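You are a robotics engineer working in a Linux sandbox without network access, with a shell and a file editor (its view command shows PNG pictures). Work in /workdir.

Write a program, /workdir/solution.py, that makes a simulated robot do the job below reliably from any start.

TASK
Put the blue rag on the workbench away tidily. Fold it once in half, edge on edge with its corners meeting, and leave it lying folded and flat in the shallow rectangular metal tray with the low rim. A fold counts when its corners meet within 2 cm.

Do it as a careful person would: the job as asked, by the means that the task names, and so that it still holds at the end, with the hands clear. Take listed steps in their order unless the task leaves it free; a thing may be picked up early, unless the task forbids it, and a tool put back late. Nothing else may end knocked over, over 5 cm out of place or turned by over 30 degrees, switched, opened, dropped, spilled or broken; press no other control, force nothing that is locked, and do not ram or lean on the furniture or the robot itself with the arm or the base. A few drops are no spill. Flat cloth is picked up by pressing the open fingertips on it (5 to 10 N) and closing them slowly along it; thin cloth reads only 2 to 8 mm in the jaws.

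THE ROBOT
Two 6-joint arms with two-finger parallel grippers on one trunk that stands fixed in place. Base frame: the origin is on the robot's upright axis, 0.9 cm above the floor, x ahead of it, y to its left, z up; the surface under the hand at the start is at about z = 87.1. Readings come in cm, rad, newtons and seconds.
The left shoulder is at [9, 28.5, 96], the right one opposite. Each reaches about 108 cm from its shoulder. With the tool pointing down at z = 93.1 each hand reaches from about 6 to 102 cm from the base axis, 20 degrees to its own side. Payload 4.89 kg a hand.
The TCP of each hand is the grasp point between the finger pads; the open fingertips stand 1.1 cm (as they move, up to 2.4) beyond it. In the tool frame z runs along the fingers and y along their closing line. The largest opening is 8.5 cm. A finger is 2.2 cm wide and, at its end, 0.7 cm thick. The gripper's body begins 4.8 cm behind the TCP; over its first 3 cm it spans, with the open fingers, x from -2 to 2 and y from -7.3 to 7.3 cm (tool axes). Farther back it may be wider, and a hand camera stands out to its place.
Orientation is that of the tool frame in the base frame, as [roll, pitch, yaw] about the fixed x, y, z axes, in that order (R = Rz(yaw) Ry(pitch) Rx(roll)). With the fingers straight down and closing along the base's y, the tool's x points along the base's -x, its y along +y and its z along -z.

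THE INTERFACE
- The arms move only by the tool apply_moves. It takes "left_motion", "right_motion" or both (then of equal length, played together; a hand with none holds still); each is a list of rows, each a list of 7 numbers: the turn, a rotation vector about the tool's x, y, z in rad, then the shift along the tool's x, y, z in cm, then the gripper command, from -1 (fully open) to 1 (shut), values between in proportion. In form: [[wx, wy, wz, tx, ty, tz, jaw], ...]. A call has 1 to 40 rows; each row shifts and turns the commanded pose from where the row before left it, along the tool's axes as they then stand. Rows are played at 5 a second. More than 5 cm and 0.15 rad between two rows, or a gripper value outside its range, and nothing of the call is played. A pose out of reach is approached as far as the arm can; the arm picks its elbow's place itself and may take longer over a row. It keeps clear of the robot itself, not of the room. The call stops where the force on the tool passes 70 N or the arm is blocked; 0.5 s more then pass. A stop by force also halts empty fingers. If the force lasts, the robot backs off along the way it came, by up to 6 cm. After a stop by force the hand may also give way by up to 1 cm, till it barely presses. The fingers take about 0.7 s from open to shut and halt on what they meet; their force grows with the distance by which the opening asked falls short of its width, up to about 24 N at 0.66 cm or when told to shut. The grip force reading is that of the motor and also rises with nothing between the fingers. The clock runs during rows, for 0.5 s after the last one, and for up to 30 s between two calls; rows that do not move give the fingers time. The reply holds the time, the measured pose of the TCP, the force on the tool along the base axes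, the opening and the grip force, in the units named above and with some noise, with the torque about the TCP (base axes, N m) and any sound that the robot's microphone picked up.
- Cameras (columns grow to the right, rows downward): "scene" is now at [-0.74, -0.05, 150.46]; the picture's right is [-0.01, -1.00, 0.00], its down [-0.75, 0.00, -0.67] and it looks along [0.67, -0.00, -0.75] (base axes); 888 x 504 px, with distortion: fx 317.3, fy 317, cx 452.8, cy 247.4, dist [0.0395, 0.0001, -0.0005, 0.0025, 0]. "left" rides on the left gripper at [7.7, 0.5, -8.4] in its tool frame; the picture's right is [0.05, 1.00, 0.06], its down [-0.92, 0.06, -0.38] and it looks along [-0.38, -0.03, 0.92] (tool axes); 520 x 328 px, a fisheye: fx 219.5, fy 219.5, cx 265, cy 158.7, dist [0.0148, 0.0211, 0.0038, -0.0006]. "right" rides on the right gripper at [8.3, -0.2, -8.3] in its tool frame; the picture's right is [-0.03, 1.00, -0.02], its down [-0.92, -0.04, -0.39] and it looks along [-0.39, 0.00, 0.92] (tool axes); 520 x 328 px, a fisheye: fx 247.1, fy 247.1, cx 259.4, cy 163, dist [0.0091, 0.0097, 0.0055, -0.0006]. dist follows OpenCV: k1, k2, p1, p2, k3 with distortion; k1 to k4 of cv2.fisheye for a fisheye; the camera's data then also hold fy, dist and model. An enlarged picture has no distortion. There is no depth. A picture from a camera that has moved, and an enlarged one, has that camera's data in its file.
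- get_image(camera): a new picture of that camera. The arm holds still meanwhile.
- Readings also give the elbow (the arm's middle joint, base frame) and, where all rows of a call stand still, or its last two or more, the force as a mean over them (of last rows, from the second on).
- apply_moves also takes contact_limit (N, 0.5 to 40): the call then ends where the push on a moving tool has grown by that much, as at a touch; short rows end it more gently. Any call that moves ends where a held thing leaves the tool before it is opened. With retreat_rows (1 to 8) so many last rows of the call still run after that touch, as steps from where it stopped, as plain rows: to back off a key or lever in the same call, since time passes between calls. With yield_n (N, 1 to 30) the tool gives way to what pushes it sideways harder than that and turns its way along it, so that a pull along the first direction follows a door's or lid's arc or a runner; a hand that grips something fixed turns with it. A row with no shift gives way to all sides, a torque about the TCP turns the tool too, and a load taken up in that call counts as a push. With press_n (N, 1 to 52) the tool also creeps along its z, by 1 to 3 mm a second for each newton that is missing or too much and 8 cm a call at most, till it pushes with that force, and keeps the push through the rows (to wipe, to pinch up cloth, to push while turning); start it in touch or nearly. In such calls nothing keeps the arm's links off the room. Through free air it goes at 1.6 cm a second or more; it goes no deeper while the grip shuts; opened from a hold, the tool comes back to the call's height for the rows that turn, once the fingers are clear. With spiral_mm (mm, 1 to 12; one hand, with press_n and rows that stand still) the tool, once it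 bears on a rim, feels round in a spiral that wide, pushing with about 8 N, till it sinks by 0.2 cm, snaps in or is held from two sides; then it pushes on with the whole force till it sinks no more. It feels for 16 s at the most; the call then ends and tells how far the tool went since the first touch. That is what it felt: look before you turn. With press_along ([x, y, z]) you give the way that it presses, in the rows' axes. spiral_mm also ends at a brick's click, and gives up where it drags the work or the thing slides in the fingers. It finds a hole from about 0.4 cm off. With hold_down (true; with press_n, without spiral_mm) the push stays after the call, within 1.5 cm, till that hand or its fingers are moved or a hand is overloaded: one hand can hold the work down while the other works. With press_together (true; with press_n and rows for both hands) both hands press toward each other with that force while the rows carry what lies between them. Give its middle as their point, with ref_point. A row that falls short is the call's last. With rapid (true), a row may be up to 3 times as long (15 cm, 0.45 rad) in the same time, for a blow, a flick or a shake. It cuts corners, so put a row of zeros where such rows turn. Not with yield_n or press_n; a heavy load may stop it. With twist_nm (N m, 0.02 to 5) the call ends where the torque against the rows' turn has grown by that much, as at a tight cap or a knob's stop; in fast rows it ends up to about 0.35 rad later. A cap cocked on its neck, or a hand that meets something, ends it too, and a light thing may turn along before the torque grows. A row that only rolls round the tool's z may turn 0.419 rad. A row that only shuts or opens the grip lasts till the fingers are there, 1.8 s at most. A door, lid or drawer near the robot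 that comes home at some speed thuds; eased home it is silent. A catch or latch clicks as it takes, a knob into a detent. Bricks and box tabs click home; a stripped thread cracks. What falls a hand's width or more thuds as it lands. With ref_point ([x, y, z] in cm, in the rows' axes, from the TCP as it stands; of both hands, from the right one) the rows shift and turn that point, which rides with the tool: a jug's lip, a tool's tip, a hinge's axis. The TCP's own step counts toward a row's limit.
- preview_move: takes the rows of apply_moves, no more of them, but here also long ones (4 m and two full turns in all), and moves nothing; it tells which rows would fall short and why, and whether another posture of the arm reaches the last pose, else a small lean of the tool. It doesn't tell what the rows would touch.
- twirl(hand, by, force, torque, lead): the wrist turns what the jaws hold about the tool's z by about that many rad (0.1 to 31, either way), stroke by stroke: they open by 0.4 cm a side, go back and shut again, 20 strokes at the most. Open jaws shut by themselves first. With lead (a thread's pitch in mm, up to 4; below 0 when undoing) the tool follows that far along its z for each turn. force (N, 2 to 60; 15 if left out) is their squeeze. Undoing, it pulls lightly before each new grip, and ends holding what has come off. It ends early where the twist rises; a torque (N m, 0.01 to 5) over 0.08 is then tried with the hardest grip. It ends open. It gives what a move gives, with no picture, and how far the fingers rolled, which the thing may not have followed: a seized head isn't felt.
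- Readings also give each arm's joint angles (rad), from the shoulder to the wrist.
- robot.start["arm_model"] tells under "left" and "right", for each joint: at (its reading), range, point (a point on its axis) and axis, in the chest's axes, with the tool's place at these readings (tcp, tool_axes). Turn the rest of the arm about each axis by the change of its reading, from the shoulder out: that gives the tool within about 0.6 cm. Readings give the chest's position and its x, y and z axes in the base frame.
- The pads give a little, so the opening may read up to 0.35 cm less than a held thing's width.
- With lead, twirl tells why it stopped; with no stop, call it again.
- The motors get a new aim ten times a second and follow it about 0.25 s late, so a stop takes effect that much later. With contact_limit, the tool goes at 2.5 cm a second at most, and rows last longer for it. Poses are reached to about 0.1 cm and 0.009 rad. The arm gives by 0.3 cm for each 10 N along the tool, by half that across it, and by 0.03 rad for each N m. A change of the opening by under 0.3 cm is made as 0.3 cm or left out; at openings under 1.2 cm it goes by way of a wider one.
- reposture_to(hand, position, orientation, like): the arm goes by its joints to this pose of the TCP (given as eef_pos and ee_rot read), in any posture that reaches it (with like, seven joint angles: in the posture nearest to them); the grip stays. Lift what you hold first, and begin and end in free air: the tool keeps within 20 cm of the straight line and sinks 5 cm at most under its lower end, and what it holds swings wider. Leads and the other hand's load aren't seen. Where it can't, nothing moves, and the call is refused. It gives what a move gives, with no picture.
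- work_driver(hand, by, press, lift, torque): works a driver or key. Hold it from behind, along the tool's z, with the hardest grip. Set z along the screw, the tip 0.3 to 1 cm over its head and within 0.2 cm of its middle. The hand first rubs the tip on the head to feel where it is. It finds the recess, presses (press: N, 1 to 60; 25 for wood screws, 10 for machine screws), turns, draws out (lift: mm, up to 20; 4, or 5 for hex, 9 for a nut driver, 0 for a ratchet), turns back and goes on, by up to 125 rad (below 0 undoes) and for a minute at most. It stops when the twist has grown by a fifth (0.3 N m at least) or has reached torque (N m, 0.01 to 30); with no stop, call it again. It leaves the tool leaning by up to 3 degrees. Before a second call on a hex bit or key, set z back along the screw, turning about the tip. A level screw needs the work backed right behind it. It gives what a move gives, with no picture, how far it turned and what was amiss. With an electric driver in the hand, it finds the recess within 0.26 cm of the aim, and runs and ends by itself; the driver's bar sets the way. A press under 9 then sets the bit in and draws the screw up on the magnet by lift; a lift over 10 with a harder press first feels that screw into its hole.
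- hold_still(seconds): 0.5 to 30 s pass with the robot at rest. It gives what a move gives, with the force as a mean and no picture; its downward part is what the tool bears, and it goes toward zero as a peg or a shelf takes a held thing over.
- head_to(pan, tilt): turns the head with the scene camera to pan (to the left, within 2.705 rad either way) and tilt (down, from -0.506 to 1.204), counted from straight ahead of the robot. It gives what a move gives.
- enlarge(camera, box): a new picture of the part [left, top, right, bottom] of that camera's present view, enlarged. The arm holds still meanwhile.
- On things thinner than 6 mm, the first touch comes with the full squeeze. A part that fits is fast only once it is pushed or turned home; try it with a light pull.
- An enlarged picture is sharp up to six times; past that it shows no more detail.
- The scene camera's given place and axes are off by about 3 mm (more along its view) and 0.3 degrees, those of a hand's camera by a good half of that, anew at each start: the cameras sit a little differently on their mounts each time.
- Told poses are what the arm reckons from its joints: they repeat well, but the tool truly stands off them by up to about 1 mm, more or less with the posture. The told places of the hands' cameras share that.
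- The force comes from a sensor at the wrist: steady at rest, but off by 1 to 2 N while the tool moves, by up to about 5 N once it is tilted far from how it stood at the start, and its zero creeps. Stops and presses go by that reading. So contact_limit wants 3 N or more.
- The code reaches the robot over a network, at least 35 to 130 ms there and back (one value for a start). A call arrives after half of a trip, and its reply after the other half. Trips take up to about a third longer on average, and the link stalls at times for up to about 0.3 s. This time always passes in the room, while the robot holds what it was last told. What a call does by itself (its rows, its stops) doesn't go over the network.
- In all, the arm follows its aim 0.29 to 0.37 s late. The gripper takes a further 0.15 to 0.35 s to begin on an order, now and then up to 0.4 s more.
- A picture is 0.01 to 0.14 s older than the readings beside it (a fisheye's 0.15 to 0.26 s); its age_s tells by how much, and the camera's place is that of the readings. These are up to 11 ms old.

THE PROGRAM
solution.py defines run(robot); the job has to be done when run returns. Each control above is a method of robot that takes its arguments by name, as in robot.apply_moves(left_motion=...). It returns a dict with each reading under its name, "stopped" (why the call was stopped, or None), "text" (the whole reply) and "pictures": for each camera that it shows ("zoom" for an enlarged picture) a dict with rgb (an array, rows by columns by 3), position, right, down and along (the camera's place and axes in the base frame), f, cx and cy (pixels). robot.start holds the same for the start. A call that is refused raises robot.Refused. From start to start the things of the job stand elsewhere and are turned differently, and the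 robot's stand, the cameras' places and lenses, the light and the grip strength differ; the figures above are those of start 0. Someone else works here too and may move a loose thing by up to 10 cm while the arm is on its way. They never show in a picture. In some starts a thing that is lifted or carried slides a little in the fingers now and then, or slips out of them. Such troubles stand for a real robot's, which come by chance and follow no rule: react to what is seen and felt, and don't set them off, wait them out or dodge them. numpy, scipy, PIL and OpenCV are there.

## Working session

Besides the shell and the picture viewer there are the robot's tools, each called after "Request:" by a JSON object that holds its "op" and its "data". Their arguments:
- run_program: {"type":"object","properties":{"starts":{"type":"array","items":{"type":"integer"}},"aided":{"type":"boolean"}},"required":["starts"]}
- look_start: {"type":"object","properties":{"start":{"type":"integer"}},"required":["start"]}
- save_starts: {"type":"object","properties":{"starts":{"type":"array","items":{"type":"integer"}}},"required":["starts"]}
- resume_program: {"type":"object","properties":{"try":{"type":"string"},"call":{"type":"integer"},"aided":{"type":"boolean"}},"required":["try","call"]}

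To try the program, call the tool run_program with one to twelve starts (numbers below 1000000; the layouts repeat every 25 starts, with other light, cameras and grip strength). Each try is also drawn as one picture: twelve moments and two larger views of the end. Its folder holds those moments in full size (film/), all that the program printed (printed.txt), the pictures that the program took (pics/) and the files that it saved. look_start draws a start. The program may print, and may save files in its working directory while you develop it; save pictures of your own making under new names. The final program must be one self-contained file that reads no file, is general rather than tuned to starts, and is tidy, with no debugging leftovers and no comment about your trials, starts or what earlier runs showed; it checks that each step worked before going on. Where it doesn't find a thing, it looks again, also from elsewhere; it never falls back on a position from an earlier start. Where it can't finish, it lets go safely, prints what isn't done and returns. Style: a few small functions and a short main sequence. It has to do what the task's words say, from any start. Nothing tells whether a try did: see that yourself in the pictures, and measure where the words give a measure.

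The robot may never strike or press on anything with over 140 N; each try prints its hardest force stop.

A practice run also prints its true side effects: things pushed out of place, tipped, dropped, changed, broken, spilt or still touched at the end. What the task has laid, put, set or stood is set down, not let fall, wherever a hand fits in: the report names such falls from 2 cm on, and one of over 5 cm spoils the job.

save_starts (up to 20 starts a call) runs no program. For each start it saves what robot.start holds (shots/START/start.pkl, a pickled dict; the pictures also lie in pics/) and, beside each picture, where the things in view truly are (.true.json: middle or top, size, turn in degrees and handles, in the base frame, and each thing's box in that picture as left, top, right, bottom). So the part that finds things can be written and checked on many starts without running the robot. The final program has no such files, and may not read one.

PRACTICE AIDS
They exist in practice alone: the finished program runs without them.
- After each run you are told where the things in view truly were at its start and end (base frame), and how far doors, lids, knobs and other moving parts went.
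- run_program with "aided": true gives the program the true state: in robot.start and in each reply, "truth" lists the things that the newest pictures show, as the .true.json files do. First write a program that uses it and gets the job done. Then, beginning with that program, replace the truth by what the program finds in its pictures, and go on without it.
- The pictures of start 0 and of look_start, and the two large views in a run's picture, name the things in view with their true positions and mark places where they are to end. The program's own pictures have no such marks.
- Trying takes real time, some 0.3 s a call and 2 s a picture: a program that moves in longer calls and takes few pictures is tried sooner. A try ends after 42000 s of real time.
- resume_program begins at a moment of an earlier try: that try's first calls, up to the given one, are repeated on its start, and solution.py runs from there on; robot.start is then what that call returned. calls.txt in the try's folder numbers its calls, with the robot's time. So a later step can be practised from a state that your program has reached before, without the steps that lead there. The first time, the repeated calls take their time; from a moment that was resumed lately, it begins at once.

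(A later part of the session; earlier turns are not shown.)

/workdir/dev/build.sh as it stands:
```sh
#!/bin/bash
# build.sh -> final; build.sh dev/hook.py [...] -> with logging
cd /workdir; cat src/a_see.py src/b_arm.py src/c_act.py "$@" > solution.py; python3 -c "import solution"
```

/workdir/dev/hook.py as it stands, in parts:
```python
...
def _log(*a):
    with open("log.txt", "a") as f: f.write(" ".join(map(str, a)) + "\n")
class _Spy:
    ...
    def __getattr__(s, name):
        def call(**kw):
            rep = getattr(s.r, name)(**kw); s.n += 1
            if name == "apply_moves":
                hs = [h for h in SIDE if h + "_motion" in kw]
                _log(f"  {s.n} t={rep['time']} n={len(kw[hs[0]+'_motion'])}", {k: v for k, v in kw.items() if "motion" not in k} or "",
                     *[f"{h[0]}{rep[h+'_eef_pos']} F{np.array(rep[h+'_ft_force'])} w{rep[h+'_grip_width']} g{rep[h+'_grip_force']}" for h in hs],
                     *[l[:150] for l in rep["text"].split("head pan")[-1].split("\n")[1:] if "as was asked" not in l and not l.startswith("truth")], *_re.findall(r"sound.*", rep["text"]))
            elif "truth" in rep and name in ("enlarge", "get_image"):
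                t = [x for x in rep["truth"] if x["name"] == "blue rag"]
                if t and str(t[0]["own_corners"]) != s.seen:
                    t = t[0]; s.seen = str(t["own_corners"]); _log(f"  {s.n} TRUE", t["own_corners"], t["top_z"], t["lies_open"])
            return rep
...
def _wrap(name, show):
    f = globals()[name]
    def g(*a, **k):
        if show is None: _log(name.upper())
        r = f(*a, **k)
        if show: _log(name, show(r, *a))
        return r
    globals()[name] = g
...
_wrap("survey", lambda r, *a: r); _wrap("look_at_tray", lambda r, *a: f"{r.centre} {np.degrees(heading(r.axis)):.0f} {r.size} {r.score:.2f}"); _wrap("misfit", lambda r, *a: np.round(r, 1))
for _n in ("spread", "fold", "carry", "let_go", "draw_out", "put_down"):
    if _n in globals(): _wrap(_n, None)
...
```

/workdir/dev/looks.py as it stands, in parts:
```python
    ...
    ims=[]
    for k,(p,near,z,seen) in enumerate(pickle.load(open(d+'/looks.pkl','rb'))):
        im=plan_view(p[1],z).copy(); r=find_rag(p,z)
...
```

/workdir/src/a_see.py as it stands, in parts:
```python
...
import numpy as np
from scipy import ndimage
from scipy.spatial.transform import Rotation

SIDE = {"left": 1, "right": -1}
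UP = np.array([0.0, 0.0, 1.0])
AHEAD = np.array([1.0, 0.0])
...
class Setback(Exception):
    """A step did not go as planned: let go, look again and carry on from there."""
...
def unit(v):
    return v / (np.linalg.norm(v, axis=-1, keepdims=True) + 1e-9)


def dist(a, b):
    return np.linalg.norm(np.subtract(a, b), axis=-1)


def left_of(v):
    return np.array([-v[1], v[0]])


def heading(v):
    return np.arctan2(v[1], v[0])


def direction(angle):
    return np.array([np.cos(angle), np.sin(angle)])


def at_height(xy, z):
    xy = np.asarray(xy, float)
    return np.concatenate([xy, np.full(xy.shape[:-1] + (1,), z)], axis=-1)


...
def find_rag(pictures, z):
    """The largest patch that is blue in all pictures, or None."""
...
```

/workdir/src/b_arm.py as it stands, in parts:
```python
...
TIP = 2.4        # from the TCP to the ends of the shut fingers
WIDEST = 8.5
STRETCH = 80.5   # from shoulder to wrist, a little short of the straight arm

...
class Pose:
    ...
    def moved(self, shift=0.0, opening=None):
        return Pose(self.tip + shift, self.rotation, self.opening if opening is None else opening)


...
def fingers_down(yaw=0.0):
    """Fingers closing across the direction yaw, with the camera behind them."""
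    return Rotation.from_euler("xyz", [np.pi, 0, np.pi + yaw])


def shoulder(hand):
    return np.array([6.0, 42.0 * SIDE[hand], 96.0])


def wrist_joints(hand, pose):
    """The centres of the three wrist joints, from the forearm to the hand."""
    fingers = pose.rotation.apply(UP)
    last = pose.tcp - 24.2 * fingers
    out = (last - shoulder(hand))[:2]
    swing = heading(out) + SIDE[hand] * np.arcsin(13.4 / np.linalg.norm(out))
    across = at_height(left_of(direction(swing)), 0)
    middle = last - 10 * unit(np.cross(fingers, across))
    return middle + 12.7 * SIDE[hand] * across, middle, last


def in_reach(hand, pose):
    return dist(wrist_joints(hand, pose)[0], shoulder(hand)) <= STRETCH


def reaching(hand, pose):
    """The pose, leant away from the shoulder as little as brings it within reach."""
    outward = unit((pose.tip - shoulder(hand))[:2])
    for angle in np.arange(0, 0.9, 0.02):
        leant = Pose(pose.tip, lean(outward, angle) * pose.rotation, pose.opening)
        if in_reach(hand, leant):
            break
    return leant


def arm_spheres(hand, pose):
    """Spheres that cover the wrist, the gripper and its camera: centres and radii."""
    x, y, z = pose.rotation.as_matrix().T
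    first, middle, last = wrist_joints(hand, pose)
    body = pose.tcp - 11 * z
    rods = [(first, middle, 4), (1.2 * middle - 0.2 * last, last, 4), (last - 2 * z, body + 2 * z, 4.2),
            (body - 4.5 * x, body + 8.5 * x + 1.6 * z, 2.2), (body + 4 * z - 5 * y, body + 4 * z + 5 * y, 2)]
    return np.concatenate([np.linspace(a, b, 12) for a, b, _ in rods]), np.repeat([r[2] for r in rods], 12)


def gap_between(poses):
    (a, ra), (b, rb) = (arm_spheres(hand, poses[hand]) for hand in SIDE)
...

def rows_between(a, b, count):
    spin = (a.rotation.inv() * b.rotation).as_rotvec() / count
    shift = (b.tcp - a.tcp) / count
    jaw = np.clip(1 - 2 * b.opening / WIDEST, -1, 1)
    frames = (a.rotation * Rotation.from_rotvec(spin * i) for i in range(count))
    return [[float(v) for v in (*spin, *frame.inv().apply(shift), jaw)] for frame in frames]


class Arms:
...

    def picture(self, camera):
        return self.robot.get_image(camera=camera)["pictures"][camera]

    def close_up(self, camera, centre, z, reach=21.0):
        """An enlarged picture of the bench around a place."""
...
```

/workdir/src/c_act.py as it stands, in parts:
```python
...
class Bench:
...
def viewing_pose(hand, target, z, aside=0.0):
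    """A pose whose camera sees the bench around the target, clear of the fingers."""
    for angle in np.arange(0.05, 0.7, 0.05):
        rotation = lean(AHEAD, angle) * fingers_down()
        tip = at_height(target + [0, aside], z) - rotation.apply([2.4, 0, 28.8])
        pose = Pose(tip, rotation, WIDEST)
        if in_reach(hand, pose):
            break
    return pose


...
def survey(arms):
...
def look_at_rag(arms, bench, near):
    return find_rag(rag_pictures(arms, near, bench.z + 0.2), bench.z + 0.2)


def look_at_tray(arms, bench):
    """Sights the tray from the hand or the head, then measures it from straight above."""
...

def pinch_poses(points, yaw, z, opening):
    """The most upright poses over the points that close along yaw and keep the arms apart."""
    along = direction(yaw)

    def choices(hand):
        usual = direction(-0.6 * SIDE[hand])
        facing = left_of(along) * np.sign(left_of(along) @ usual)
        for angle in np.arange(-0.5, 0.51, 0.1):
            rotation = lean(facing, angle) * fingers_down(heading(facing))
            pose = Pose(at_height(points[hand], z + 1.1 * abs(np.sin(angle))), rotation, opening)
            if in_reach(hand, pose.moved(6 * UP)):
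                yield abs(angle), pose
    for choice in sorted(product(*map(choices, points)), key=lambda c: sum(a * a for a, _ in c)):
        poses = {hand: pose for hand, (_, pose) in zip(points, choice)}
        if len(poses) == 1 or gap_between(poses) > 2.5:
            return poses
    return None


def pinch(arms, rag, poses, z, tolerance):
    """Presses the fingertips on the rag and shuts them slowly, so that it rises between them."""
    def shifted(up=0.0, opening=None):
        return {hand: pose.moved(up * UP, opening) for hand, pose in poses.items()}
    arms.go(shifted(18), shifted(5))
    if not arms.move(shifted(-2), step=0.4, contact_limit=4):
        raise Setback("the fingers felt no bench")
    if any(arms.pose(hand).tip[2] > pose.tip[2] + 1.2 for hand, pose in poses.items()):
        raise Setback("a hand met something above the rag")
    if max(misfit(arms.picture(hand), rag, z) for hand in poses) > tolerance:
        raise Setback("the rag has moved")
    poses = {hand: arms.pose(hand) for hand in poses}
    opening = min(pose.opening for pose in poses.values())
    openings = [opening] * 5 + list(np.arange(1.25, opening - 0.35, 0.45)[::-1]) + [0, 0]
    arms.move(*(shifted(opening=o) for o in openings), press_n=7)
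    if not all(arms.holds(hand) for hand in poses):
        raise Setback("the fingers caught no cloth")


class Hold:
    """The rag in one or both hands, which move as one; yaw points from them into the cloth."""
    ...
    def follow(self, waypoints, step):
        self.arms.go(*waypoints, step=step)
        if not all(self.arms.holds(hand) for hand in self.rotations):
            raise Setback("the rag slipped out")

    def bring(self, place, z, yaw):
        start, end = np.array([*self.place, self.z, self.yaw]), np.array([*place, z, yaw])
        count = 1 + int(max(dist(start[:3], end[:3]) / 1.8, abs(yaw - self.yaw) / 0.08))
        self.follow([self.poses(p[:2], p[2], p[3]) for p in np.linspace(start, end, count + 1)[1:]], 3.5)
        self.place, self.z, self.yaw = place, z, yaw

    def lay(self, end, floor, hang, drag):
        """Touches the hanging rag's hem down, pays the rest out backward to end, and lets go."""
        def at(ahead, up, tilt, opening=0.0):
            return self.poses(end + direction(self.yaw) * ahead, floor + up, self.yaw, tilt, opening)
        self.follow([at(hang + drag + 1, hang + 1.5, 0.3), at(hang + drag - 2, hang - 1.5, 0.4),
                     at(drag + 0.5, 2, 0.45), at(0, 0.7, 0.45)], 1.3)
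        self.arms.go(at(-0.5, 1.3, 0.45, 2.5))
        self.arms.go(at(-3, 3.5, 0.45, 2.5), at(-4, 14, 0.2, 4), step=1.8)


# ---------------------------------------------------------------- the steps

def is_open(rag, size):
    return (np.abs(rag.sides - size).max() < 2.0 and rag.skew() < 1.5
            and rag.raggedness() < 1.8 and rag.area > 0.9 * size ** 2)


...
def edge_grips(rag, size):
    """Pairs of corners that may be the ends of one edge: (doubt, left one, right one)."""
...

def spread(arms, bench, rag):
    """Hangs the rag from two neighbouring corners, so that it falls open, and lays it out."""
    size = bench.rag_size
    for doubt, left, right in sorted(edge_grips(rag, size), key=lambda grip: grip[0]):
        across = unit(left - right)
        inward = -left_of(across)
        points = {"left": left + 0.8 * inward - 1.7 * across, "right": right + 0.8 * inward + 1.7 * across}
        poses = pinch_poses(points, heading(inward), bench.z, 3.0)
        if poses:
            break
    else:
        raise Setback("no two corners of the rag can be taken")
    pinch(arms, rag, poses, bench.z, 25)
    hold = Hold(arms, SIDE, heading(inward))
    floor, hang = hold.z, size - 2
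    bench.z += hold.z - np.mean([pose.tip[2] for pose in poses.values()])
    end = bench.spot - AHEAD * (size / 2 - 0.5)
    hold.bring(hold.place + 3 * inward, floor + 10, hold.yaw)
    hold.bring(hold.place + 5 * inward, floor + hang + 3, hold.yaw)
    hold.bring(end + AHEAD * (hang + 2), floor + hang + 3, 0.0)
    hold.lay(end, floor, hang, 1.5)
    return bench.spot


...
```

View /workdir/dev/s.png

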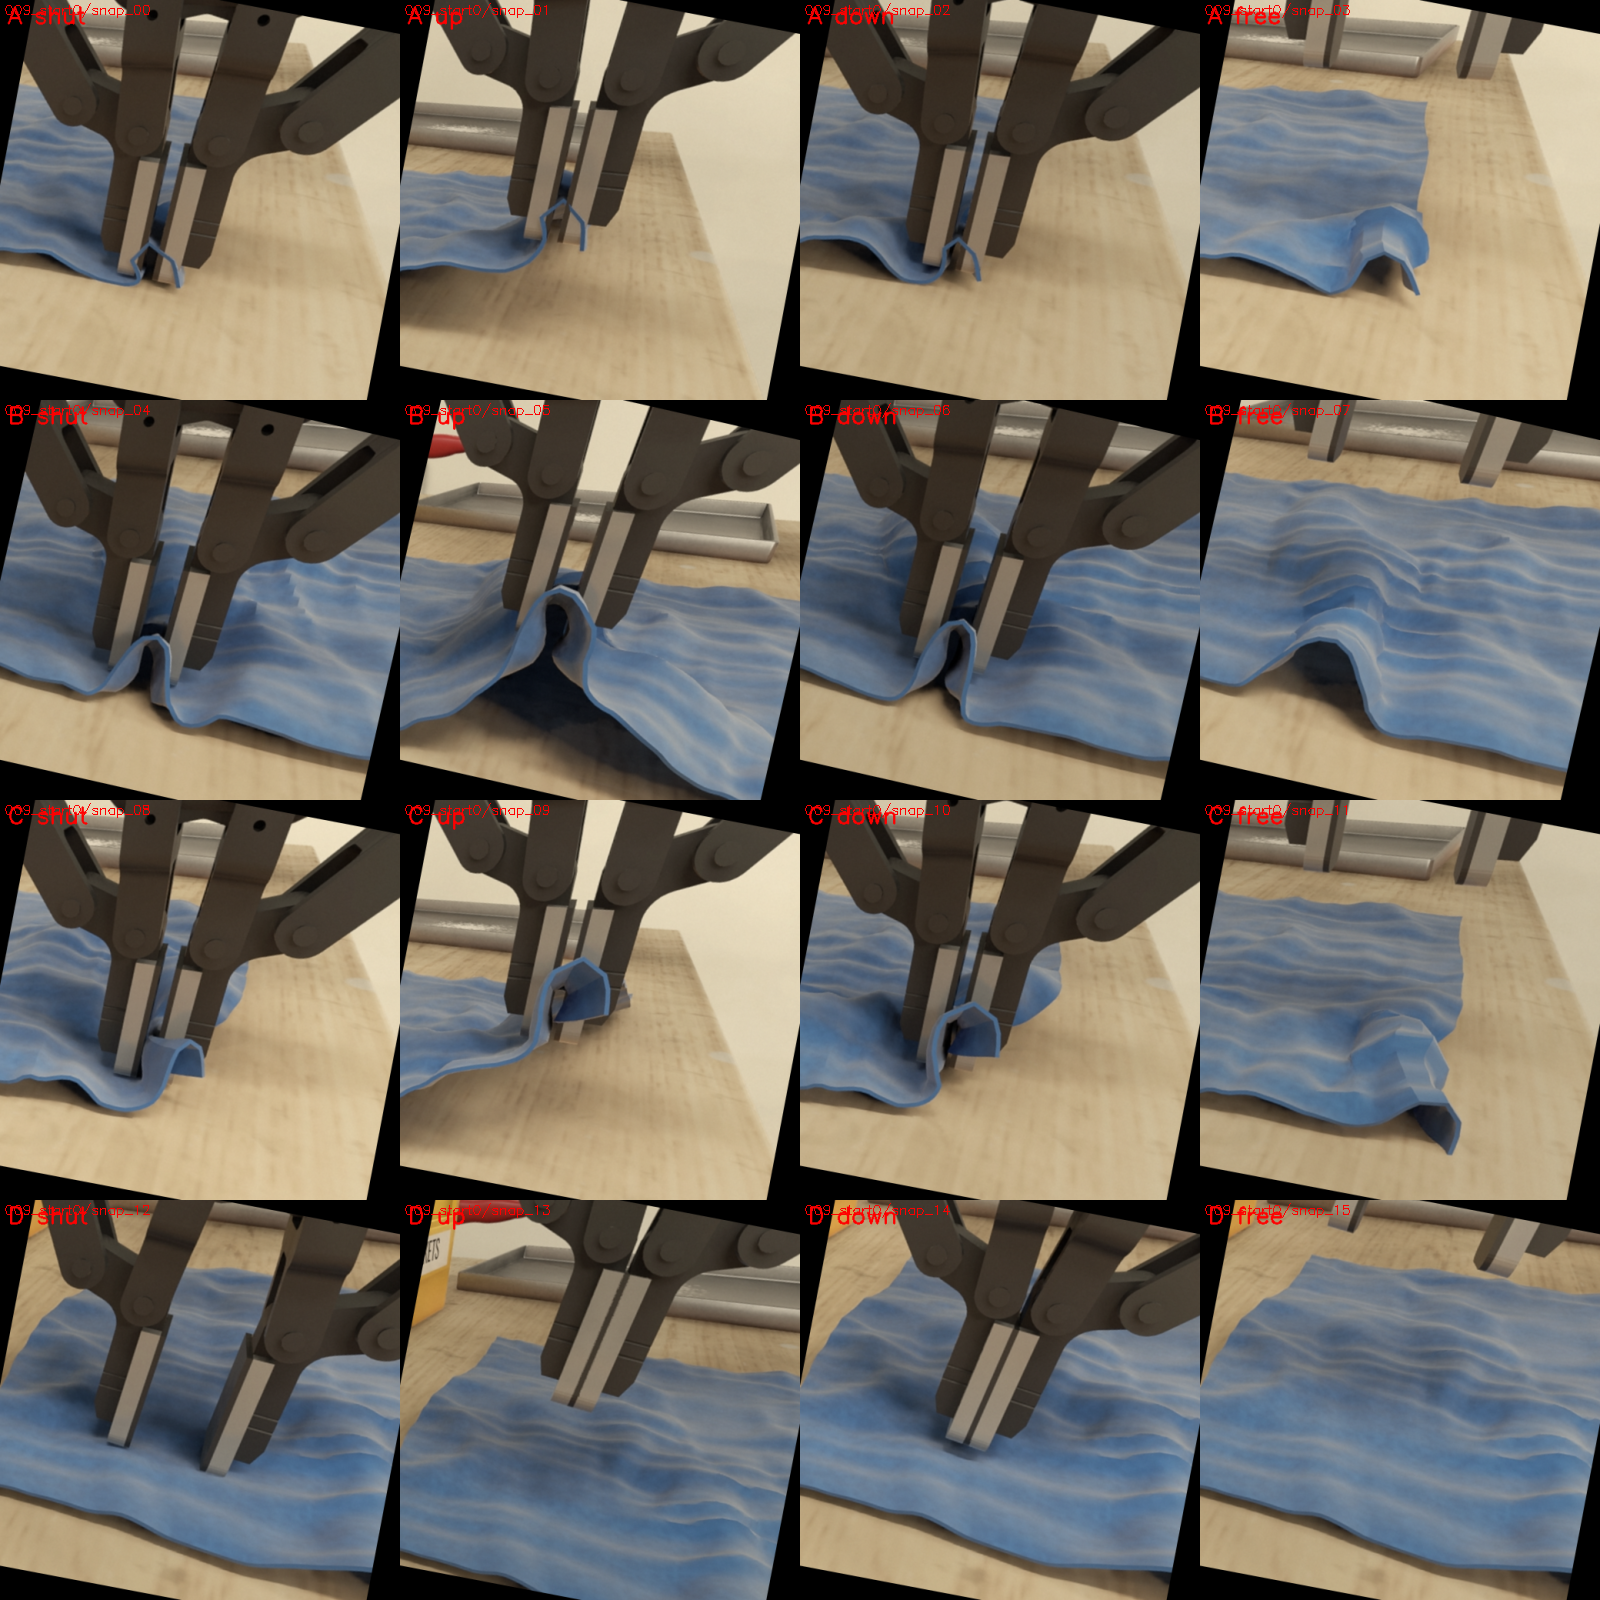

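```bash
cd /workdir && cat dev/kin.py
```

```text
import numpy as np
from scipy.spatial.transform import Rotation as Rot
SIDE = {"left": 1, "right": -1}
def skeleton(h, tcp, R):
    """spheres (centre, radius) of an arm, its stretch and the last joint's angle"""
    side = SIDE[h]; x, y, d = R.as_matrix().T
    base = np.array([6., 42 * side, 96.])
    w = tcp - 24.2 * d; r = w - base
    a = np.arctan2(r[1], r[0]) + side * np.arcsin(min(1, 13.4 / np.hypot(r[0], r[1])))
    n = np.array([-np.sin(a), np.cos(a), 0])
    u = np.cross(d, n); u /= np.linalg.norm(u)
    w2 = w - 10 * u; w1 = w2 + side * 12.7 * n
    s = w1 - base; s -= n * (s @ n); L = np.linalg.norm(s)
    c = np.clip((L * L + 42.5 ** 2 - 39.2 ** 2) / (2 * L * 42.5), -1, 1)
    el = base + 42.5 * (c * s + np.sqrt(1 - c * c) * np.cross(s, n)) / L
    segs = [(el, w1, 4.), (w1, w2, 4.), (w2 - 2 * u, w, 4.), (w - 2 * d, tcp - 9 * d, 4.2), (tcp - 11 * d, tcp - 9.4 * d + 8.5 * x, 2.2), (tcp - 11 * d, tcp - 11 * d - 4.5 * x, 2.2), (tcp - 7 * d - 5 * y, tcp - 7 * d + 5 * y, 2.)]
    P = np.concatenate([np.linspace(p, q, 14) for p, q, _ in segs]); Rr = np.repeat([s[2] for s in segs], 14)
    q6 = np.arctan2(u @ y, -u @ x)
    return P, Rr, L, q6
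def gap(A, B):
    return (np.linalg.norm(A[0][:, None] - B[0][None], axis=2) - A[1][:, None] - B[1][None]).min()
def hold_pose(h, mid, yw, half, lean, out, flip=False):
    s = SIDE[h]
    u = np.array([np.cos(yw), np.sin(yw), 0]); v = np.array([-u[1], u[0], 0])
    r = Rot.from_rotvec(-v * lean) * Rot.from_rotvec(-u * s * out) * Rot.from_euler("xyz", [np.pi, 0, np.pi + yw - s * np.pi / 2 + np.pi * flip])
    return mid + v * s * half - r.apply([0, 0, 2.4]), r
```

```bash
cd /workdir && cp -r src dev/src_v1 && python3 - <<'E'
import re
s=open('src/a_see.py').read()
s=s.replace("from scipy import ndimage\n","from scipy import ndimage\nfrom scipy.optimize import minimize\n")
open('src/a_see.py','w').write(s)
s=open('src/b_arm.py').read()
a=s.index("def shoulder(hand)"); b=s.index("def rows_between")
s=s[:a]+'''def shoulder(hand):
    return np.array([6.0, 42.0 * SIDE[hand], 96.0])


def arm_joints(hand, pose):
    """The centres of the elbow and of the three wrist joints."""
    fingers = pose.rotation.apply(UP)
    last = pose.tcp - 24.2 * fingers
    out = (last - shoulder(hand))[:2]
    swing = heading(out) + SIDE[hand] * np.arcsin(13.4 / max(13.4, np.linalg.norm(out)))
    across = at_height(left_of(direction(swing)), 0)
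    middle = last - 10 * unit(np.cross(fingers, across))
    first = middle + 12.7 * SIDE[hand] * across
    half = (first - shoulder(hand)) / 2
    rise = np.sqrt(max(0, LIMB ** 2 - half @ half))
    return shoulder(hand) + half + rise * unit(np.cross(half, across)), first, middle, last


def spare_reach(hand, pose):
    return 2 * LIMB - 1.2 - dist(arm_joints(hand, pose)[1], shoulder(hand))


def arm_spheres(hand, pose):
    """Spheres that cover the forearm, the wrist, the gripper and its camera: centres and radii."""
    x, y, z = pose.rotation.as_matrix().T
    elbow, first, middle, last = arm_joints(hand, pose)
    body = pose.tcp - 11 * z
    starts, ends, radii = zip((elbow, first, 4), (first, middle, 4), (1.2 * middle - 0.2 * last, last, 4),
                              (last - 2 * z, body + 2 * z, 4.2),
                              (body - 4.5 * x, body + 8.5 * x + 1.6 * z, 2.2),
                              (body + 4 * z - 5 * y, body + 4 * z + 5 * y, 2))
    return np.linspace(starts, ends, 14).reshape(-1, 3), np.tile(radii, 14)


def spare_gap(poses):
    (a, ra), (b, rb) = (arm_spheres(hand, poses[hand]) for hand in SIDE)
    return (dist(a[:, None], b) - ra[:, None] - rb).min() - 2.5


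def eased(poses, axes=np.eye(3)[:2], most=0.7):
    """The poses, leant about the axes as little as keeps them in reach and the arms apart."""
    def leant(angles):
        spins = Rotation.from_rotvec(angles.reshape(len(poses), -1) @ axes)
        return {hand: Pose(pose.tip, spin * pose.rotation, pose.opening)
                for (hand, pose), spin in zip(poses.items(), spins)}

    def room(angles):
        trial = leant(angles)
        return [spare_reach(*item) for item in trial.items()] + [spare_gap(trial) if len(trial) > 1 else 1]
    angles = np.zeros(len(poses) * len(axes))
    if min(room(angles)) < -0.1:
        angles = minimize(lambda a: a @ a, angles, method="SLSQP", bounds=[(-most, most)] * len(angles),
                          constraints={"type": "ineq", "fun": room}, tol=1e-3, options={"maxiter": 15}).x
        if min(room(angles)) < -0.3:
            return None
    return leant(angles)


def steps_between(start, end, step):
    """Poses by hand at even steps from start, which is left out, to end."""
    spins = {hand: (start[hand].rotation.inv() * end[hand].rotation).as_rotvec() for hand in end}
    count = 1 + int(max(max(dist(start[hand].tip, end[hand].tip) / step, np.linalg.norm(spin) / 0.12)
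                        for hand, spin in spins.items()))
    return [{hand: Pose(start[hand].tip + part * (end[hand].tip - start[hand].tip),
                        start[hand].rotation * Rotation.from_rotvec(part * spin), end[hand].opening)
             for hand, spin in spins.items()} for part in np.arange(1, count + 1) / count]


def row_between(a, b):
    spin = (a.rotation.inv() * b.rotation).as_rotvec()
    shift = a.rotation.inv().apply(b.tcp - a.tcp)
    return [float(v) for v in (*spin, *shift, 1 - 2 * b.opening / WIDEST)]


class Arms:
    """Moves the hands through poses of the base frame and keeps the latest readings."""

    def __init__(self, robot):
        self.robot = robot
        self.readings = robot.start
        self.openings = dict.fromkeys(SIDE, WIDEST)

    def pose(self, hand):
        rotation = Rotation.from_euler("xyz", self.readings[hand + "_ee_rot"])
        tip = np.array(self.readings[hand + "_eef_pos"]) + rotation.apply([0, 0, TIP])
        return Pose(tip, rotation, self.openings[hand])

    def holds(self, hand):
        return self.openings[hand] == 0 and self.readings[hand + "_grip_width"] > 0.07

    def path(self, waypoints, step):
        now = {hand: self.pose(hand) for hand in waypoints[0]}
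        return [now] + [poses for a, b in zip([now, *waypoints], waypoints) for poses in steps_between(a, b, step)]

    def move(self, *waypoints, step=4.0, **options):
        """Passes through waypoints, each a pose by hand; tells why it stopped, or None."""
        path = self.path(waypoints, step)
        for first in range(0, len(path) - 1, 40):
            part = path[first:first + 41]
            rows = {hand + "_motion": [row_between(a[hand], b[hand]) for a, b in zip(part, part[1:])]
                    for hand in path[0]}
            self.readings = self.robot.apply_moves(**rows, **options)
            self.openings.update({hand: pose.opening for hand, pose in part[-1].items()})
            if self.readings["stopped"]:
                break
        return self.readings["stopped"]

    def go(self, *waypoints, step=3.5):
        """A move through free air, which has to arrive."""
        waypoints = [eased(poses) for poses in waypoints]
        if all(waypoints):
            waypoints = [eased(poses) for poses in self.path(waypoints, step)[1:]]
        if not all(waypoints):
            raise Setback("a place is out of reach")
        stopped = self.move(*waypoints)
        if stopped or any(dist(self.pose(h).tip, p.tip) > 1.5 for h, p in waypoints[-1].items()):
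            raise Setback(stopped or "a hand did not get where it was sent")

'''+s[s.index("    def picture(self"):]
s=s.replace('STRETCH = 80.5   # from shoulder to wrist, a little short of the straight arm','LIMB = 40.85     # mean length of the upper arm and the forearm')
open('src/b_arm.py','w').write(s)

s=open('src/c_act.py').read()
s=s.replace("if in_reach(hand, pose):\n            break\n    return pose","if spare_reach(hand, pose) > 0:\n            break\n    return pose")
a=s.index("def pinch_poses"); b=s.index("def pinch(")
s=s[:a]+'''def pinch_poses(points, yaw, z, opening):
    """Poses that set both fingertips down at the points and close along yaw, or None."""
    along = direction(yaw)
    poses = {}
    for hand, point in points.items():
        facing = left_of(along) * np.sign(left_of(along) @ direction(-0.6 * SIDE[hand]))
        poses[hand] = Pose(at_height(point, z + 4), fingers_down(heading(facing)), opening)
    poses = eased(poses, at_height([along], 0), 0.5)
    return poses and {hand: pose.moved((1.1 * abs(pose.rotation.as_matrix()[2, 0]) - 4) * UP)
                      for hand, pose in poses.items()}


'''+s[b:]
s=s.replace("shifted(18), shifted(5)","shifted(18), shifted(4)")
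a=s.index("    def lay(self"); b=s.index("# ---------------------------------------------------------------- the steps")
s=s[:a]+'''    def trace(self, origin, floor, points, step=1.3):
        """Follows points given as (ahead of origin, above floor, tilt)."""
        self.follow([self.poses(origin + ahead * direction(self.yaw), floor + up, self.yaw, tilt)
                     for ahead, up, tilt in points], step)

    def release(self, way):
        """Opens, and draws the fingers off over the hem, on along the way that they came."""
        poses = {hand: self.arms.pose(hand) for hand in self.rotations}

        def at(on, up):
            shift = at_height(way * on * direction(self.yaw), up)
            return {hand: pose.moved(shift, P["open"]) for hand, pose in poses.items()}
        self.arms.go(at(P["on"], 0.3))
        self.arms.go(at(3, 1.2), at(3.5, 5), at(0, 16), step=1.5)


'''+s[b:]
a=s.index("def spread(")
s=s[:a]+'''P = dict(open=2.5, on=0.0, inset=0.8, side=1.5, s0=2.3, up=1.2, tilt=0.3, cw=4.0, cin=1.3, ctilt=0.4, cup=1.2, coff=0.0, hang=False)


def take_edge(arms, bench, rag):
    """Pinches the two corners that are most surely the ends of one edge."""
    for doubt, left, right in sorted(edge_grips(rag, bench.rag_size), key=lambda grip: grip[0]):
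        across = unit(left - right)
        inward = -left_of(across)
        points = {"left": left + P["inset"] * inward - P["side"] * across, "right": right + P["inset"] * inward + P["side"] * across}
        poses = pinch_poses(points, heading(inward), bench.z, 3.0)
        if poses:
            pinch(arms, rag, poses, bench.z, 25)
            hold = Hold(arms, SIDE, heading(inward))
            bench.z += hold.z - np.mean([pose.tip[2] for pose in poses.values()])
            return hold
    raise Setback("no two corners of the rag can be taken")


def far_corners(arms, bench, far):
    """The corners of the half that lies on the bench, each seen by the hand on its side."""
    corners = []
    for hand, side in SIDE.items():
        expected = far + [0, side * bench.rag_size / 2]
        rag = find_rag([arms.close_up(hand, expected - [2, 2 * side], bench.z, 9)], bench.z + 0.2)
        corners.append(rag.outline[np.argmax(rag.outline @ [1, side])])
    return corners


def fold(arms, bench, rag):
    size = bench.rag_size
    hold = take_edge(arms, bench, rag)
    hang = size - 2.3
    far = bench.spot + AHEAD * (size / 2 - 6)
    if P["hang"] or not is_open(rag, size) or abs(hold.yaw) > 0.3:
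        hold.bring(hold.place + 3 * direction(hold.yaw), bench.z + 10, hold.yaw)
        hold.bring(hold.place + 6 * direction(hold.yaw) - 5 * AHEAD, bench.z + hang + 3, hold.yaw)
        hold.bring(far + 4 * AHEAD, bench.z + hang + 2, 0.0)
        hold.trace(far, bench.z, [(-2, hang - 3, 0.2), (-11, hang - 10, 0.2), (0.5 - hang, 3, 0.2)])
    else:
        far = hold.place + direction(hold.yaw) * (hang - 4.5)
        hold.trace(far, bench.z, [(4.5 - hang, 2, 0), (0.5 - hang, 3, 0)])
    hold.trace(far, bench.z, [(-size / 2 - 2, size / 2 - 3, 0)])
    left, right = far_corners(arms, bench, far)
    hold.yaw = heading(left_of(right - left))
    hold.trace((left + right) / 2, bench.z, [(-size / 2 + 1, size / 2 - 3, -0.1), (-P["s0"] - 2, 4.5, -P["tilt"]), (-P["s0"], P["up"], -P["tilt"])])
    hold.release(1)
    bench.folded = True
    return far - AHEAD * 6


def carry(arms, bench, rag, tray):
    """Takes the folded rag by the middle of one end and lays it lengthwise in the tray."""
    first = np.argmin(rag.sides[:2] + rag.sides[2:])
    ends = ((rag.quad + np.roll(rag.quad, -1, axis=0)) / 2)[first::2]
    held, free = sorted(ends, key=lambda p: p @ direction(0.9))
    inward = unit(free - held)
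    poses = pinch_poses({"right": held + P["cin"] * inward + AHEAD * P["coff"]}, heading(inward), bench.z, P["cw"])
    if not poses:
        raise Setback("the folded rag is out of reach")
    pinch(arms, rag, poses, bench.z, 25)
    hold = Hold(arms, ["right"], heading(inward))
    floor, hang = bench.z + 0.35, bench.rag_size - P["cin"] - P["cw"] / 2 + 0.5
    yaw = (heading(tray.axis) - 1.0) % np.pi + 1.0
    start = tray.centre - direction(yaw) * bench.rag_size / 2 - left_of(direction(yaw)) * P["coff"]
    hold.bring(hold.place + 2 * inward, floor + 10, hold.yaw)
    hold.bring(hold.place - 3 * inward, floor + hang + 5, hold.yaw)
    hold.bring(start - 3 * direction(yaw), floor + hang + 5, yaw)
    hold.trace(start, floor, [(-3, hang + 2.5, 0), (4, hang - 3, -0.2), (12, hang - 10, -0.3), (hang - 2.5, 4, -P["ctilt"]), (hang, P["cup"], -P["ctilt"])])
    hold.release(1)
    return tray.centre


def run(robot):
    arms = Arms(robot)
    bench = survey(arms)
    rag = look_at_rag(arms, bench, bench.spot)
    rag = look_at_rag(arms, bench, fold(arms, bench, rag))
    rag = look_at_rag(arms, bench, carry(arms, bench, rag, look_at_tray(arms, bench)))
'''
open('src/c_act.py','w').write(s)
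s=open('dev/hook.py').read()
s=s.replace('''_log(f"  {s.n} TRUE", t["own_corners"], t["top_z"], t["lies_open"])''','''C = np.array(t["own_corners"]); d = dist(C, np.roll(C, -1, 0)); d = min(d[::2], d[1::2], key=sum); _log(f"  {s.n} TRUE", t["own_corners"], "h%.1f" % (t["top_z"] - C[:, 2].min()), t["lies_open"], "MEET", d)''')
s=s.replace('for _n in ("spread"','_wrap("far_corners", lambda r, *a: r)\nfor _n in ("spread"')
open('dev/hook.py','w').write(s)
E
cat > dev/l.sh <<'E'
#!/bin/bash
# l.sh NNN : short logs of a run
for d in /workdir/runs/$1_start${2:-*}; do echo "== ${d##*/}"; grep -v "^  File\|^    \|^rag_pictures\|^Traceback\|^$" $d/log.txt | awk '!/^  [0-9]+ t=/ || /stopped|sound/' | awk '/TRUE/{t=$0; next} /^misfit/{m=m" "$2; t=""; next} {if(t)print t; t=""; print} END{print "misfit" m}' | cut -c1-200; done
E
chmod +x dev/l.sh; dev/build.sh dev/hook.py
```

```text
(no output)
```

Request:
{"op": "run_program", "data": {"starts": [8,5,12,4], "aided": true}}

```text
start 8: the program ran to its end; ended at 97 s after 52 calls; force stops 0; side effects: none; picture: runs/010_start8/film.png
truly, at the start (base frame, cm): blue rag middle [78.8, 13.6, 88.1], its own corners [[68.2, -0.4, 88.1], [91.9, 2.7, 88.1], [89.0, 26.7, 88.1], [65.3, 23.7, 88.2]], 100% lying open; hatch lid pan top [83.1, -13.7, 88.2], turned 10.0 degrees; rough welded bracket middle [70.8, 51.0, 88.7], turned 75.0 degrees; hatch lid pan middle [83.1, -13.7, 88.8], turned 10.0 degrees; rough welded bracket middle [70.4, 67.2, 88.7], turned 46.0 degrees; sander switch middle [83.6, 58.1, 92.3], turned to -0.0 degrees (shut 0.0, open 36.0)
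truly, at the end (base frame, cm): blue rag middle [80.8, -14.6, 89.2], its own corners [[67.5, -11.7, 90.2], [69.6, -8.1, 89.5], [93.3, -8.9, 89.2], [90.9, -10.0, 88.7]], 53% lying open; hatch lid pan top [83.1, -13.7, 88.2], turned 10.0 degrees; hatch lid pan middle [83.1, -13.7, 88.8], turned 10.0 degrees; hand brush middle [106.1, -3.5, 91.9], turned 8.0 degrees
truly, parts that move: sander switch turns from 0 (shut) to 36 (open) degrees: -0 at the start, -0 to -0 on the way, -0 at the end; sanding disc turns from 0 (shut) to 360 (open) degrees: 0 at the start, 0 to 0 on the way, 0 at the end; parts scale tare button slides from 0 (shut) to 2 (open) mm: -0 at the start, -0 to -0 on the way, -0 at the end; right workbench drawer slides from 0 (shut) to 385 (open) mm: 0 at the start, 0 to 0 on the way, 0 at the end

start 5: the program ran to its end; ended at 118 s after 61 calls; force stops 0; side effects: none; picture: runs/010_start5/film.png
truly, at the start (base frame, cm): blue rag middle [75.7, 1.5, 88.6], its own corners [[65.4, -12.8, 88.5], [77.9, 4.0, 89.5], [87.2, 13.0, 88.5], [63.4, 11.3, 88.6]], 85% lying open; hatch lid pan top [68.8, -31.9, 88.6], turned 80.0 degrees; rough welded bracket middle [70.3, 39.2, 89.1], turned 55.0 degrees; hatch lid pan middle [68.8, -31.9, 89.2], turned 80.0 degrees; sander switch middle [83.5, 44.9, 92.7], turned to -0.0 degrees (shut 0.0, open 36.0); rough welded bracket middle [65.8, 56.3, 89.1], turned 47.0 degrees; sanding disc middle [94.1, 45.9, 100.9], turned to 0.0 degrees (shut 0.0, open 360.0)
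truly, at the end (base frame, cm): blue rag middle [68.2, -31.6, 89.2], its own corners [[76.6, -20.4, 88.9], [76.0, -22.9, 91.0], [68.5, -44.9, 89.0], [70.5, -43.1, 88.9]], 49% lying open; hatch lid pan top [68.8, -31.9, 88.6], turned 80.0 degrees; hatch lid pan middle [68.8, -31.9, 89.2], turned 80.0 degrees
truly, parts that move: sander switch turns from 0 (shut) to 36 (open) degrees: -0 at the start, -0 to -0 on the way, -0 at the end; sanding disc turns from 0 (shut) to 360 (open) degrees: 0 at the start, 0 to 0 on the way, 0 at the end; parts scale tare button slides from 0 (shut) to 2 (open) mm: -0 at the start, -0 to -0 on the way, -0 at the end; right workbench drawer slides from 0 (shut) to 385 (open) mm: 0 at the start, 0 to 0 on the way, 0 at the end

start 12: the program ran to its end; ended at 112 s after 66 calls; force stops 0; side effects: none; picture: runs/010_start12/film.png
truly, at the start (base frame, cm): blue rag middle [78.7, 1.1, 87.6], its own corners [[66.2, -11.0, 87.5], [90.2, -11.3, 87.5], [90.2, 12.8, 87.5], [71.7, 6.4, 88.1]], 98% lying open; hatch lid pan top [68.2, -28.3, 87.5], turned -23.0 degrees; hatch lid pan middle [68.2, -28.3, 88.2], turned -23.0 degrees; rough welded bracket middle [77.3, 45.8, 88.0], turned 22.0 degrees; rough welded bracket middle [76.2, 57.5, 88.0], turned 62.0 degrees
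truly, at the end (base frame, cm): blue rag middle [66.7, -27.2, 88.3], its own corners [[70.9, -24.3, 88.1], [57.6, -18.8, 88.3], [58.7, -18.7, 90.2], [80.0, -27.1, 88.7]], 48% lying open; hatch lid pan top [68.2, -28.3, 87.5], turned -23.0 degrees; hatch lid pan middle [68.2, -28.3, 88.2], turned -23.0 degrees
truly, parts that move: parts scale tare button slides from 0 (shut) to 2 (open) mm: -0 at the start, -0 to -0 on the way, -0 at the end; sanding disc turns from 0 (shut) to 360 (open) degrees: 0 at the start, 0 to 0 on the way, 0 at the end; sander switch turns from 0 (shut) to 36 (open) degrees: -0 at the start, -0 to -0 on the way, -0 at the end; right workbench drawer slides from 0 (shut) to 385 (open) mm: 0 at the start, 0 to 0 on the way, 0 at the end

start 4: the program ran to its end; ended at 92 s after 55 calls; force stops 0; side effects: none; picture: runs/010_start4/film.png
truly, at the start (base frame, cm): blue rag middle [73.4, -2.1, 87.8], its own corners [[62.1, -14.2, 87.5], [80.1, -15.6, 87.5], [85.8, 7.7, 87.5], [62.2, 10.0, 87.6]], 92% lying open; hatch lid pan top [75.2, -28.1, 87.6], turned 7.0 degrees; hatch lid pan middle [75.2, -28.1, 88.3], turned 7.0 degrees; rough welded bracket middle [74.3, 38.5, 88.1], turned 31.0 degrees; rough welded bracket middle [66.2, 55.2, 88.1], turned -12.0 degrees; sander switch middle [83.8, 42.2, 91.7], turned to -0.0 degrees (shut 0.0, open 36.0); parts scale tare button middle [92.5, 20.9, 89.4], slid to -0.0 (shut 0.0, open 0.2)
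truly, at the end (base frame, cm): blue rag middle [73.8, -28.5, 88.2], its own corners [[61.1, -25.2, 88.0], [61.9, -25.7, 89.6], [85.0, -23.1, 89.4], [83.7, -23.8, 87.9]], 48% lying open; hatch lid pan top [75.2, -28.1, 87.6], turned 7.0 degrees; hatch lid pan middle [75.2, -28.1, 88.3], turned 7.0 degrees; hand brush middle [99.5, -20.4, 91.3], turned 2.0 degrees
truly, parts that move: sander switch turns from 0 (shut) to 36 (open) degrees: -0 at the start, -0 to -0 on the way, -0 at the end; parts scale tare button slides from 0 (shut) to 2 (open) mm: -0 at the start, -0 to -0 on the way, -0 at the end; sanding disc turns from 0 (shut) to 360 (open) degrees: 0 at the start, 0 to 0 on the way, 0 at the end; right workbench drawer slides from 0 (shut) to 385 (open) mm: 0 at the start, 0 to 0 on the way, 0 at the end
```

```bash
cd /workdir && dev/l.sh 010 | grep -v "survey\|look_at_tray\|CARRY\|FOLD"; cat > dev/raw.py <<'E'
# raw.py NNN looks(e.g. 2,3) [cam] -> dev/s.png with raw close-ups, robot at the bottom
import sys,pickle,cv2,numpy as np,os,glob
ims=[];W=int(os.environ.get('W',400));N=int(os.environ.get('N',4))
for k in sys.argv[2].split(','):
  for d in sorted(glob.glob(f'runs/{sys.argv[1]}*')):
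    L=pickle.load(open(d+'/looks.pkl','rb'))
    if int(k)>=len(L): continue
    p=L[int(k)][0][int(sys.argv[3]) if len(sys.argv)>3 else -1]['rgb']
    h,w=p.shape[:2]; p=p[h//6:h*5//6,w//6:w*5//6]
    im=cv2.resize(np.ascontiguousarray(p[::-1,::-1,::-1]),(W,W),interpolation=cv2.INTER_CUBIC); cv2.putText(im,d.split('start')[-1]+':'+k,(3,14),0,.5,(0,0,255),1); ims.append(im)
while len(ims)%N: ims.append(ims[0]*0)
cv2.imwrite('dev/s.png',np.vstack([np.hstack(ims[k:k+N]) for k in range(0,len(ims),N)]))
E
python3 dev/raw.py 010 2,3
```

```text
== 010_start12
  2 TRUE [[66.2, -11.0, 87.5], [90.2, -11.3, 87.5], [90.2, 12.8, 87.5], [71.7, 6.4, 88.1]] h1.9 0.98 MEET [24.1 18.3]
look_at_rag c[79.   0.6] A541 sides[23.6 23.8 23.1 18.4] box 24.6x24.5 rag4.2 skew4.2 ang[ 83  95 134 128  79]
  30 TRUE [[70.7, 12.8, 96.3], [70.7, -10.9, 96.5], [84.9, -11.3, 87.5], [84.9, 12.3, 87.5]] h9.7 0.64 MEET [16.8 16.7]
far_corners [array([84.9, 12.2]), array([ 84.5, -11. ])]
  38 TRUE [[84.5, 12.3, 88.6], [83.7, -11.2, 88.7], [84.9, -11.3, 87.5], [84.9, 12.3, 87.5]] h1.2 0.51 MEET [1.7 1.2]
look_at_rag c[79. -0.] A258 sides[11.  22.4 10.7 23.9] box 24.4x11.6 rag0.8 skew1.5 ang[100  85  88  87]
  63 TRUE [[70.9, -24.3, 88.1], [57.6, -18.8, 88.3], [58.7, -18.7, 90.2], [80.0, -27.1, 88.7]] h2.1 0.48 MEET [2.2 9.5]
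look_at_rag c[ 66.8 -27.4] A260 sides[22.2 10.4 23.5 10.3] box 24.5x12.5 rag1.8 skew2.2 ang[ 70  53  89 102  87]
misfit 2.0 0.2 0.0
== 010_start4
  2 TRUE [[62.1, -14.2, 87.5], [80.1, -15.6, 87.5], [85.8, 7.7, 87.5], [62.2, 10.0, 87.6]] h3.3 0.92 MEET [18.1 23.7]
look_at_rag c[73.2 -1.6] A509 sides[17.9 23.8 23.4 24. ] box 25.8x23.6 rag2.0 skew0.9 ang[54 98 88 80]
  26 TRUE [[66.0, -14.4, 96.6], [79.5, -14.2, 87.5], [79.6, 9.3, 87.5], [66.2, 9.5, 96.5]] h10.2 0.62 MEET [16.3 16.1]
far_corners [array([79.7,  8.9]), array([ 79.7, -13.8])]
  33 TRUE [[78.7, -14.1, 89.2], [79.5, -14.2, 87.5], [79.6, 9.3, 87.5], [79.2, 9.1, 89.2]] h1.9 0.49 MEET [1.9 1.8]
look_at_rag c[74.5 -1.9] A252 sides[10.  22.3 10.6 24.1] box 24.6x11.3 rag1.0 skew1.4 ang[91 99 83 89]
  52 TRUE [[61.1, -25.2, 88.0], [61.9, -25.7, 89.6], [85.0, -23.1, 89.4], [83.7, -23.8, 87.9]] h2.9 0.48 MEET [1.9 2.1]
look_at_rag c[ 74.5 -28.6] A258 sides[21.5 10.4 23.5 10.3] box 24.6x12.2 rag1.9 skew2.6 ang[ 80 105  82 107]
misfit 4.4 0.0 0.8
== 010_start5
  2 TRUE [[65.4, -12.8, 88.5], [77.9, 4.0, 89.5], [87.2, 13.0, 88.5], [63.4, 11.3, 88.6]] h1.6 0.85 MEET [13.  24.2]
look_at_rag c[74.8  2.1] A459 sides[26.6 11.6 23.3 23.8] box 24.6x24.4 rag2.0 skew6.5 ang[129  98  86  83]
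  25 TRUE [[67.5, -11.9, 96.7], [81.4, -12.3, 88.5], [82.1, 11.7, 88.5], [67.8, 11.8, 97.5]] h9.8 0.65 MEET [16.1 16.9]
far_corners [array([81.9, 11.6]), array([ 81.5, -12. ])]
  33 TRUE [[80.7, -11.8, 90.2], [81.4, -12.3, 88.5], [82.1, 11.7, 88.5], [80.4, 11.5, 89.3]] h1.7 0.51 MEET [1.9 1.9]
look_at_rag c[75.9  0.3] A258 sides[10.4 23.  11.1 23.9] box 24.8x11.6 rag0.9 skew1.7 ang[79 96 85 81]
  58 TRUE [[76.6, -20.4, 88.9], [76.0, -22.9, 91.0], [68.5, -44.9, 89.0], [70.5, -43.1, 88.9]] h2.5 0.49 MEET [3.3 2.7]
look_at_rag c[ 68.3 -31.9] A254 sides[10.6 23.2 11.3 18.4] box 25.7x11.8 rag2.6 skew2.7 ang[129  68 107 135 107 109]
misfit 2.0 0.0 4.2
== 010_start8
  2 TRUE [[68.2, -0.4, 88.1], [91.9, 2.7, 88.1], [89.0, 26.7, 88.1], [65.3, 23.7, 88.2]] h0.2 1.0 MEET [23.9 23.9]
look_at_rag c[78.6 13.6] A552 sides[23.1 23.5 23.2 23.5] box 24.6x24.3 rag1.0 skew0.5 ang[86 97 91 78]
  22 TRUE [[72.1, 0.4, 97.1], [86.6, 2.7, 88.2], [83.1, 26.6, 88.1], [69.5, 24.1, 97.3]] h9.7 0.66 MEET [17.2 16.6]
far_corners [array([83.1, 26.5]), array([86.8,  2.7])]
  30 TRUE [[85.7, 2.5, 89.1], [86.4, 2.7, 88.1], [83.3, 26.6, 88.1], [82.5, 26.2, 89.8]] h2.5 0.49 MEET [1.2 1.9]
look_at_rag c[79.3 14.3] A248 sides[ 9.8 23.4 10.3 23.8] box 24.6x11.1 rag0.9 skew1.2 ang[84 93 89 96]
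  49 TRUE [[67.5, -11.7, 90.2], [69.6, -8.1, 89.5], [93.3, -8.9, 89.2], [90.9, -10.0, 88.7]] h4.6 0.53 MEET [4.2 2.7]
look_at_rag c[ 81.6 -14.1] A283 sides[22.1 10.6 23.5 10.2] box 25.8x12.9 rag2.2 skew1.5 ang[ 95 101  90 100 135]
misfit 1.5 0.0 2.5
```

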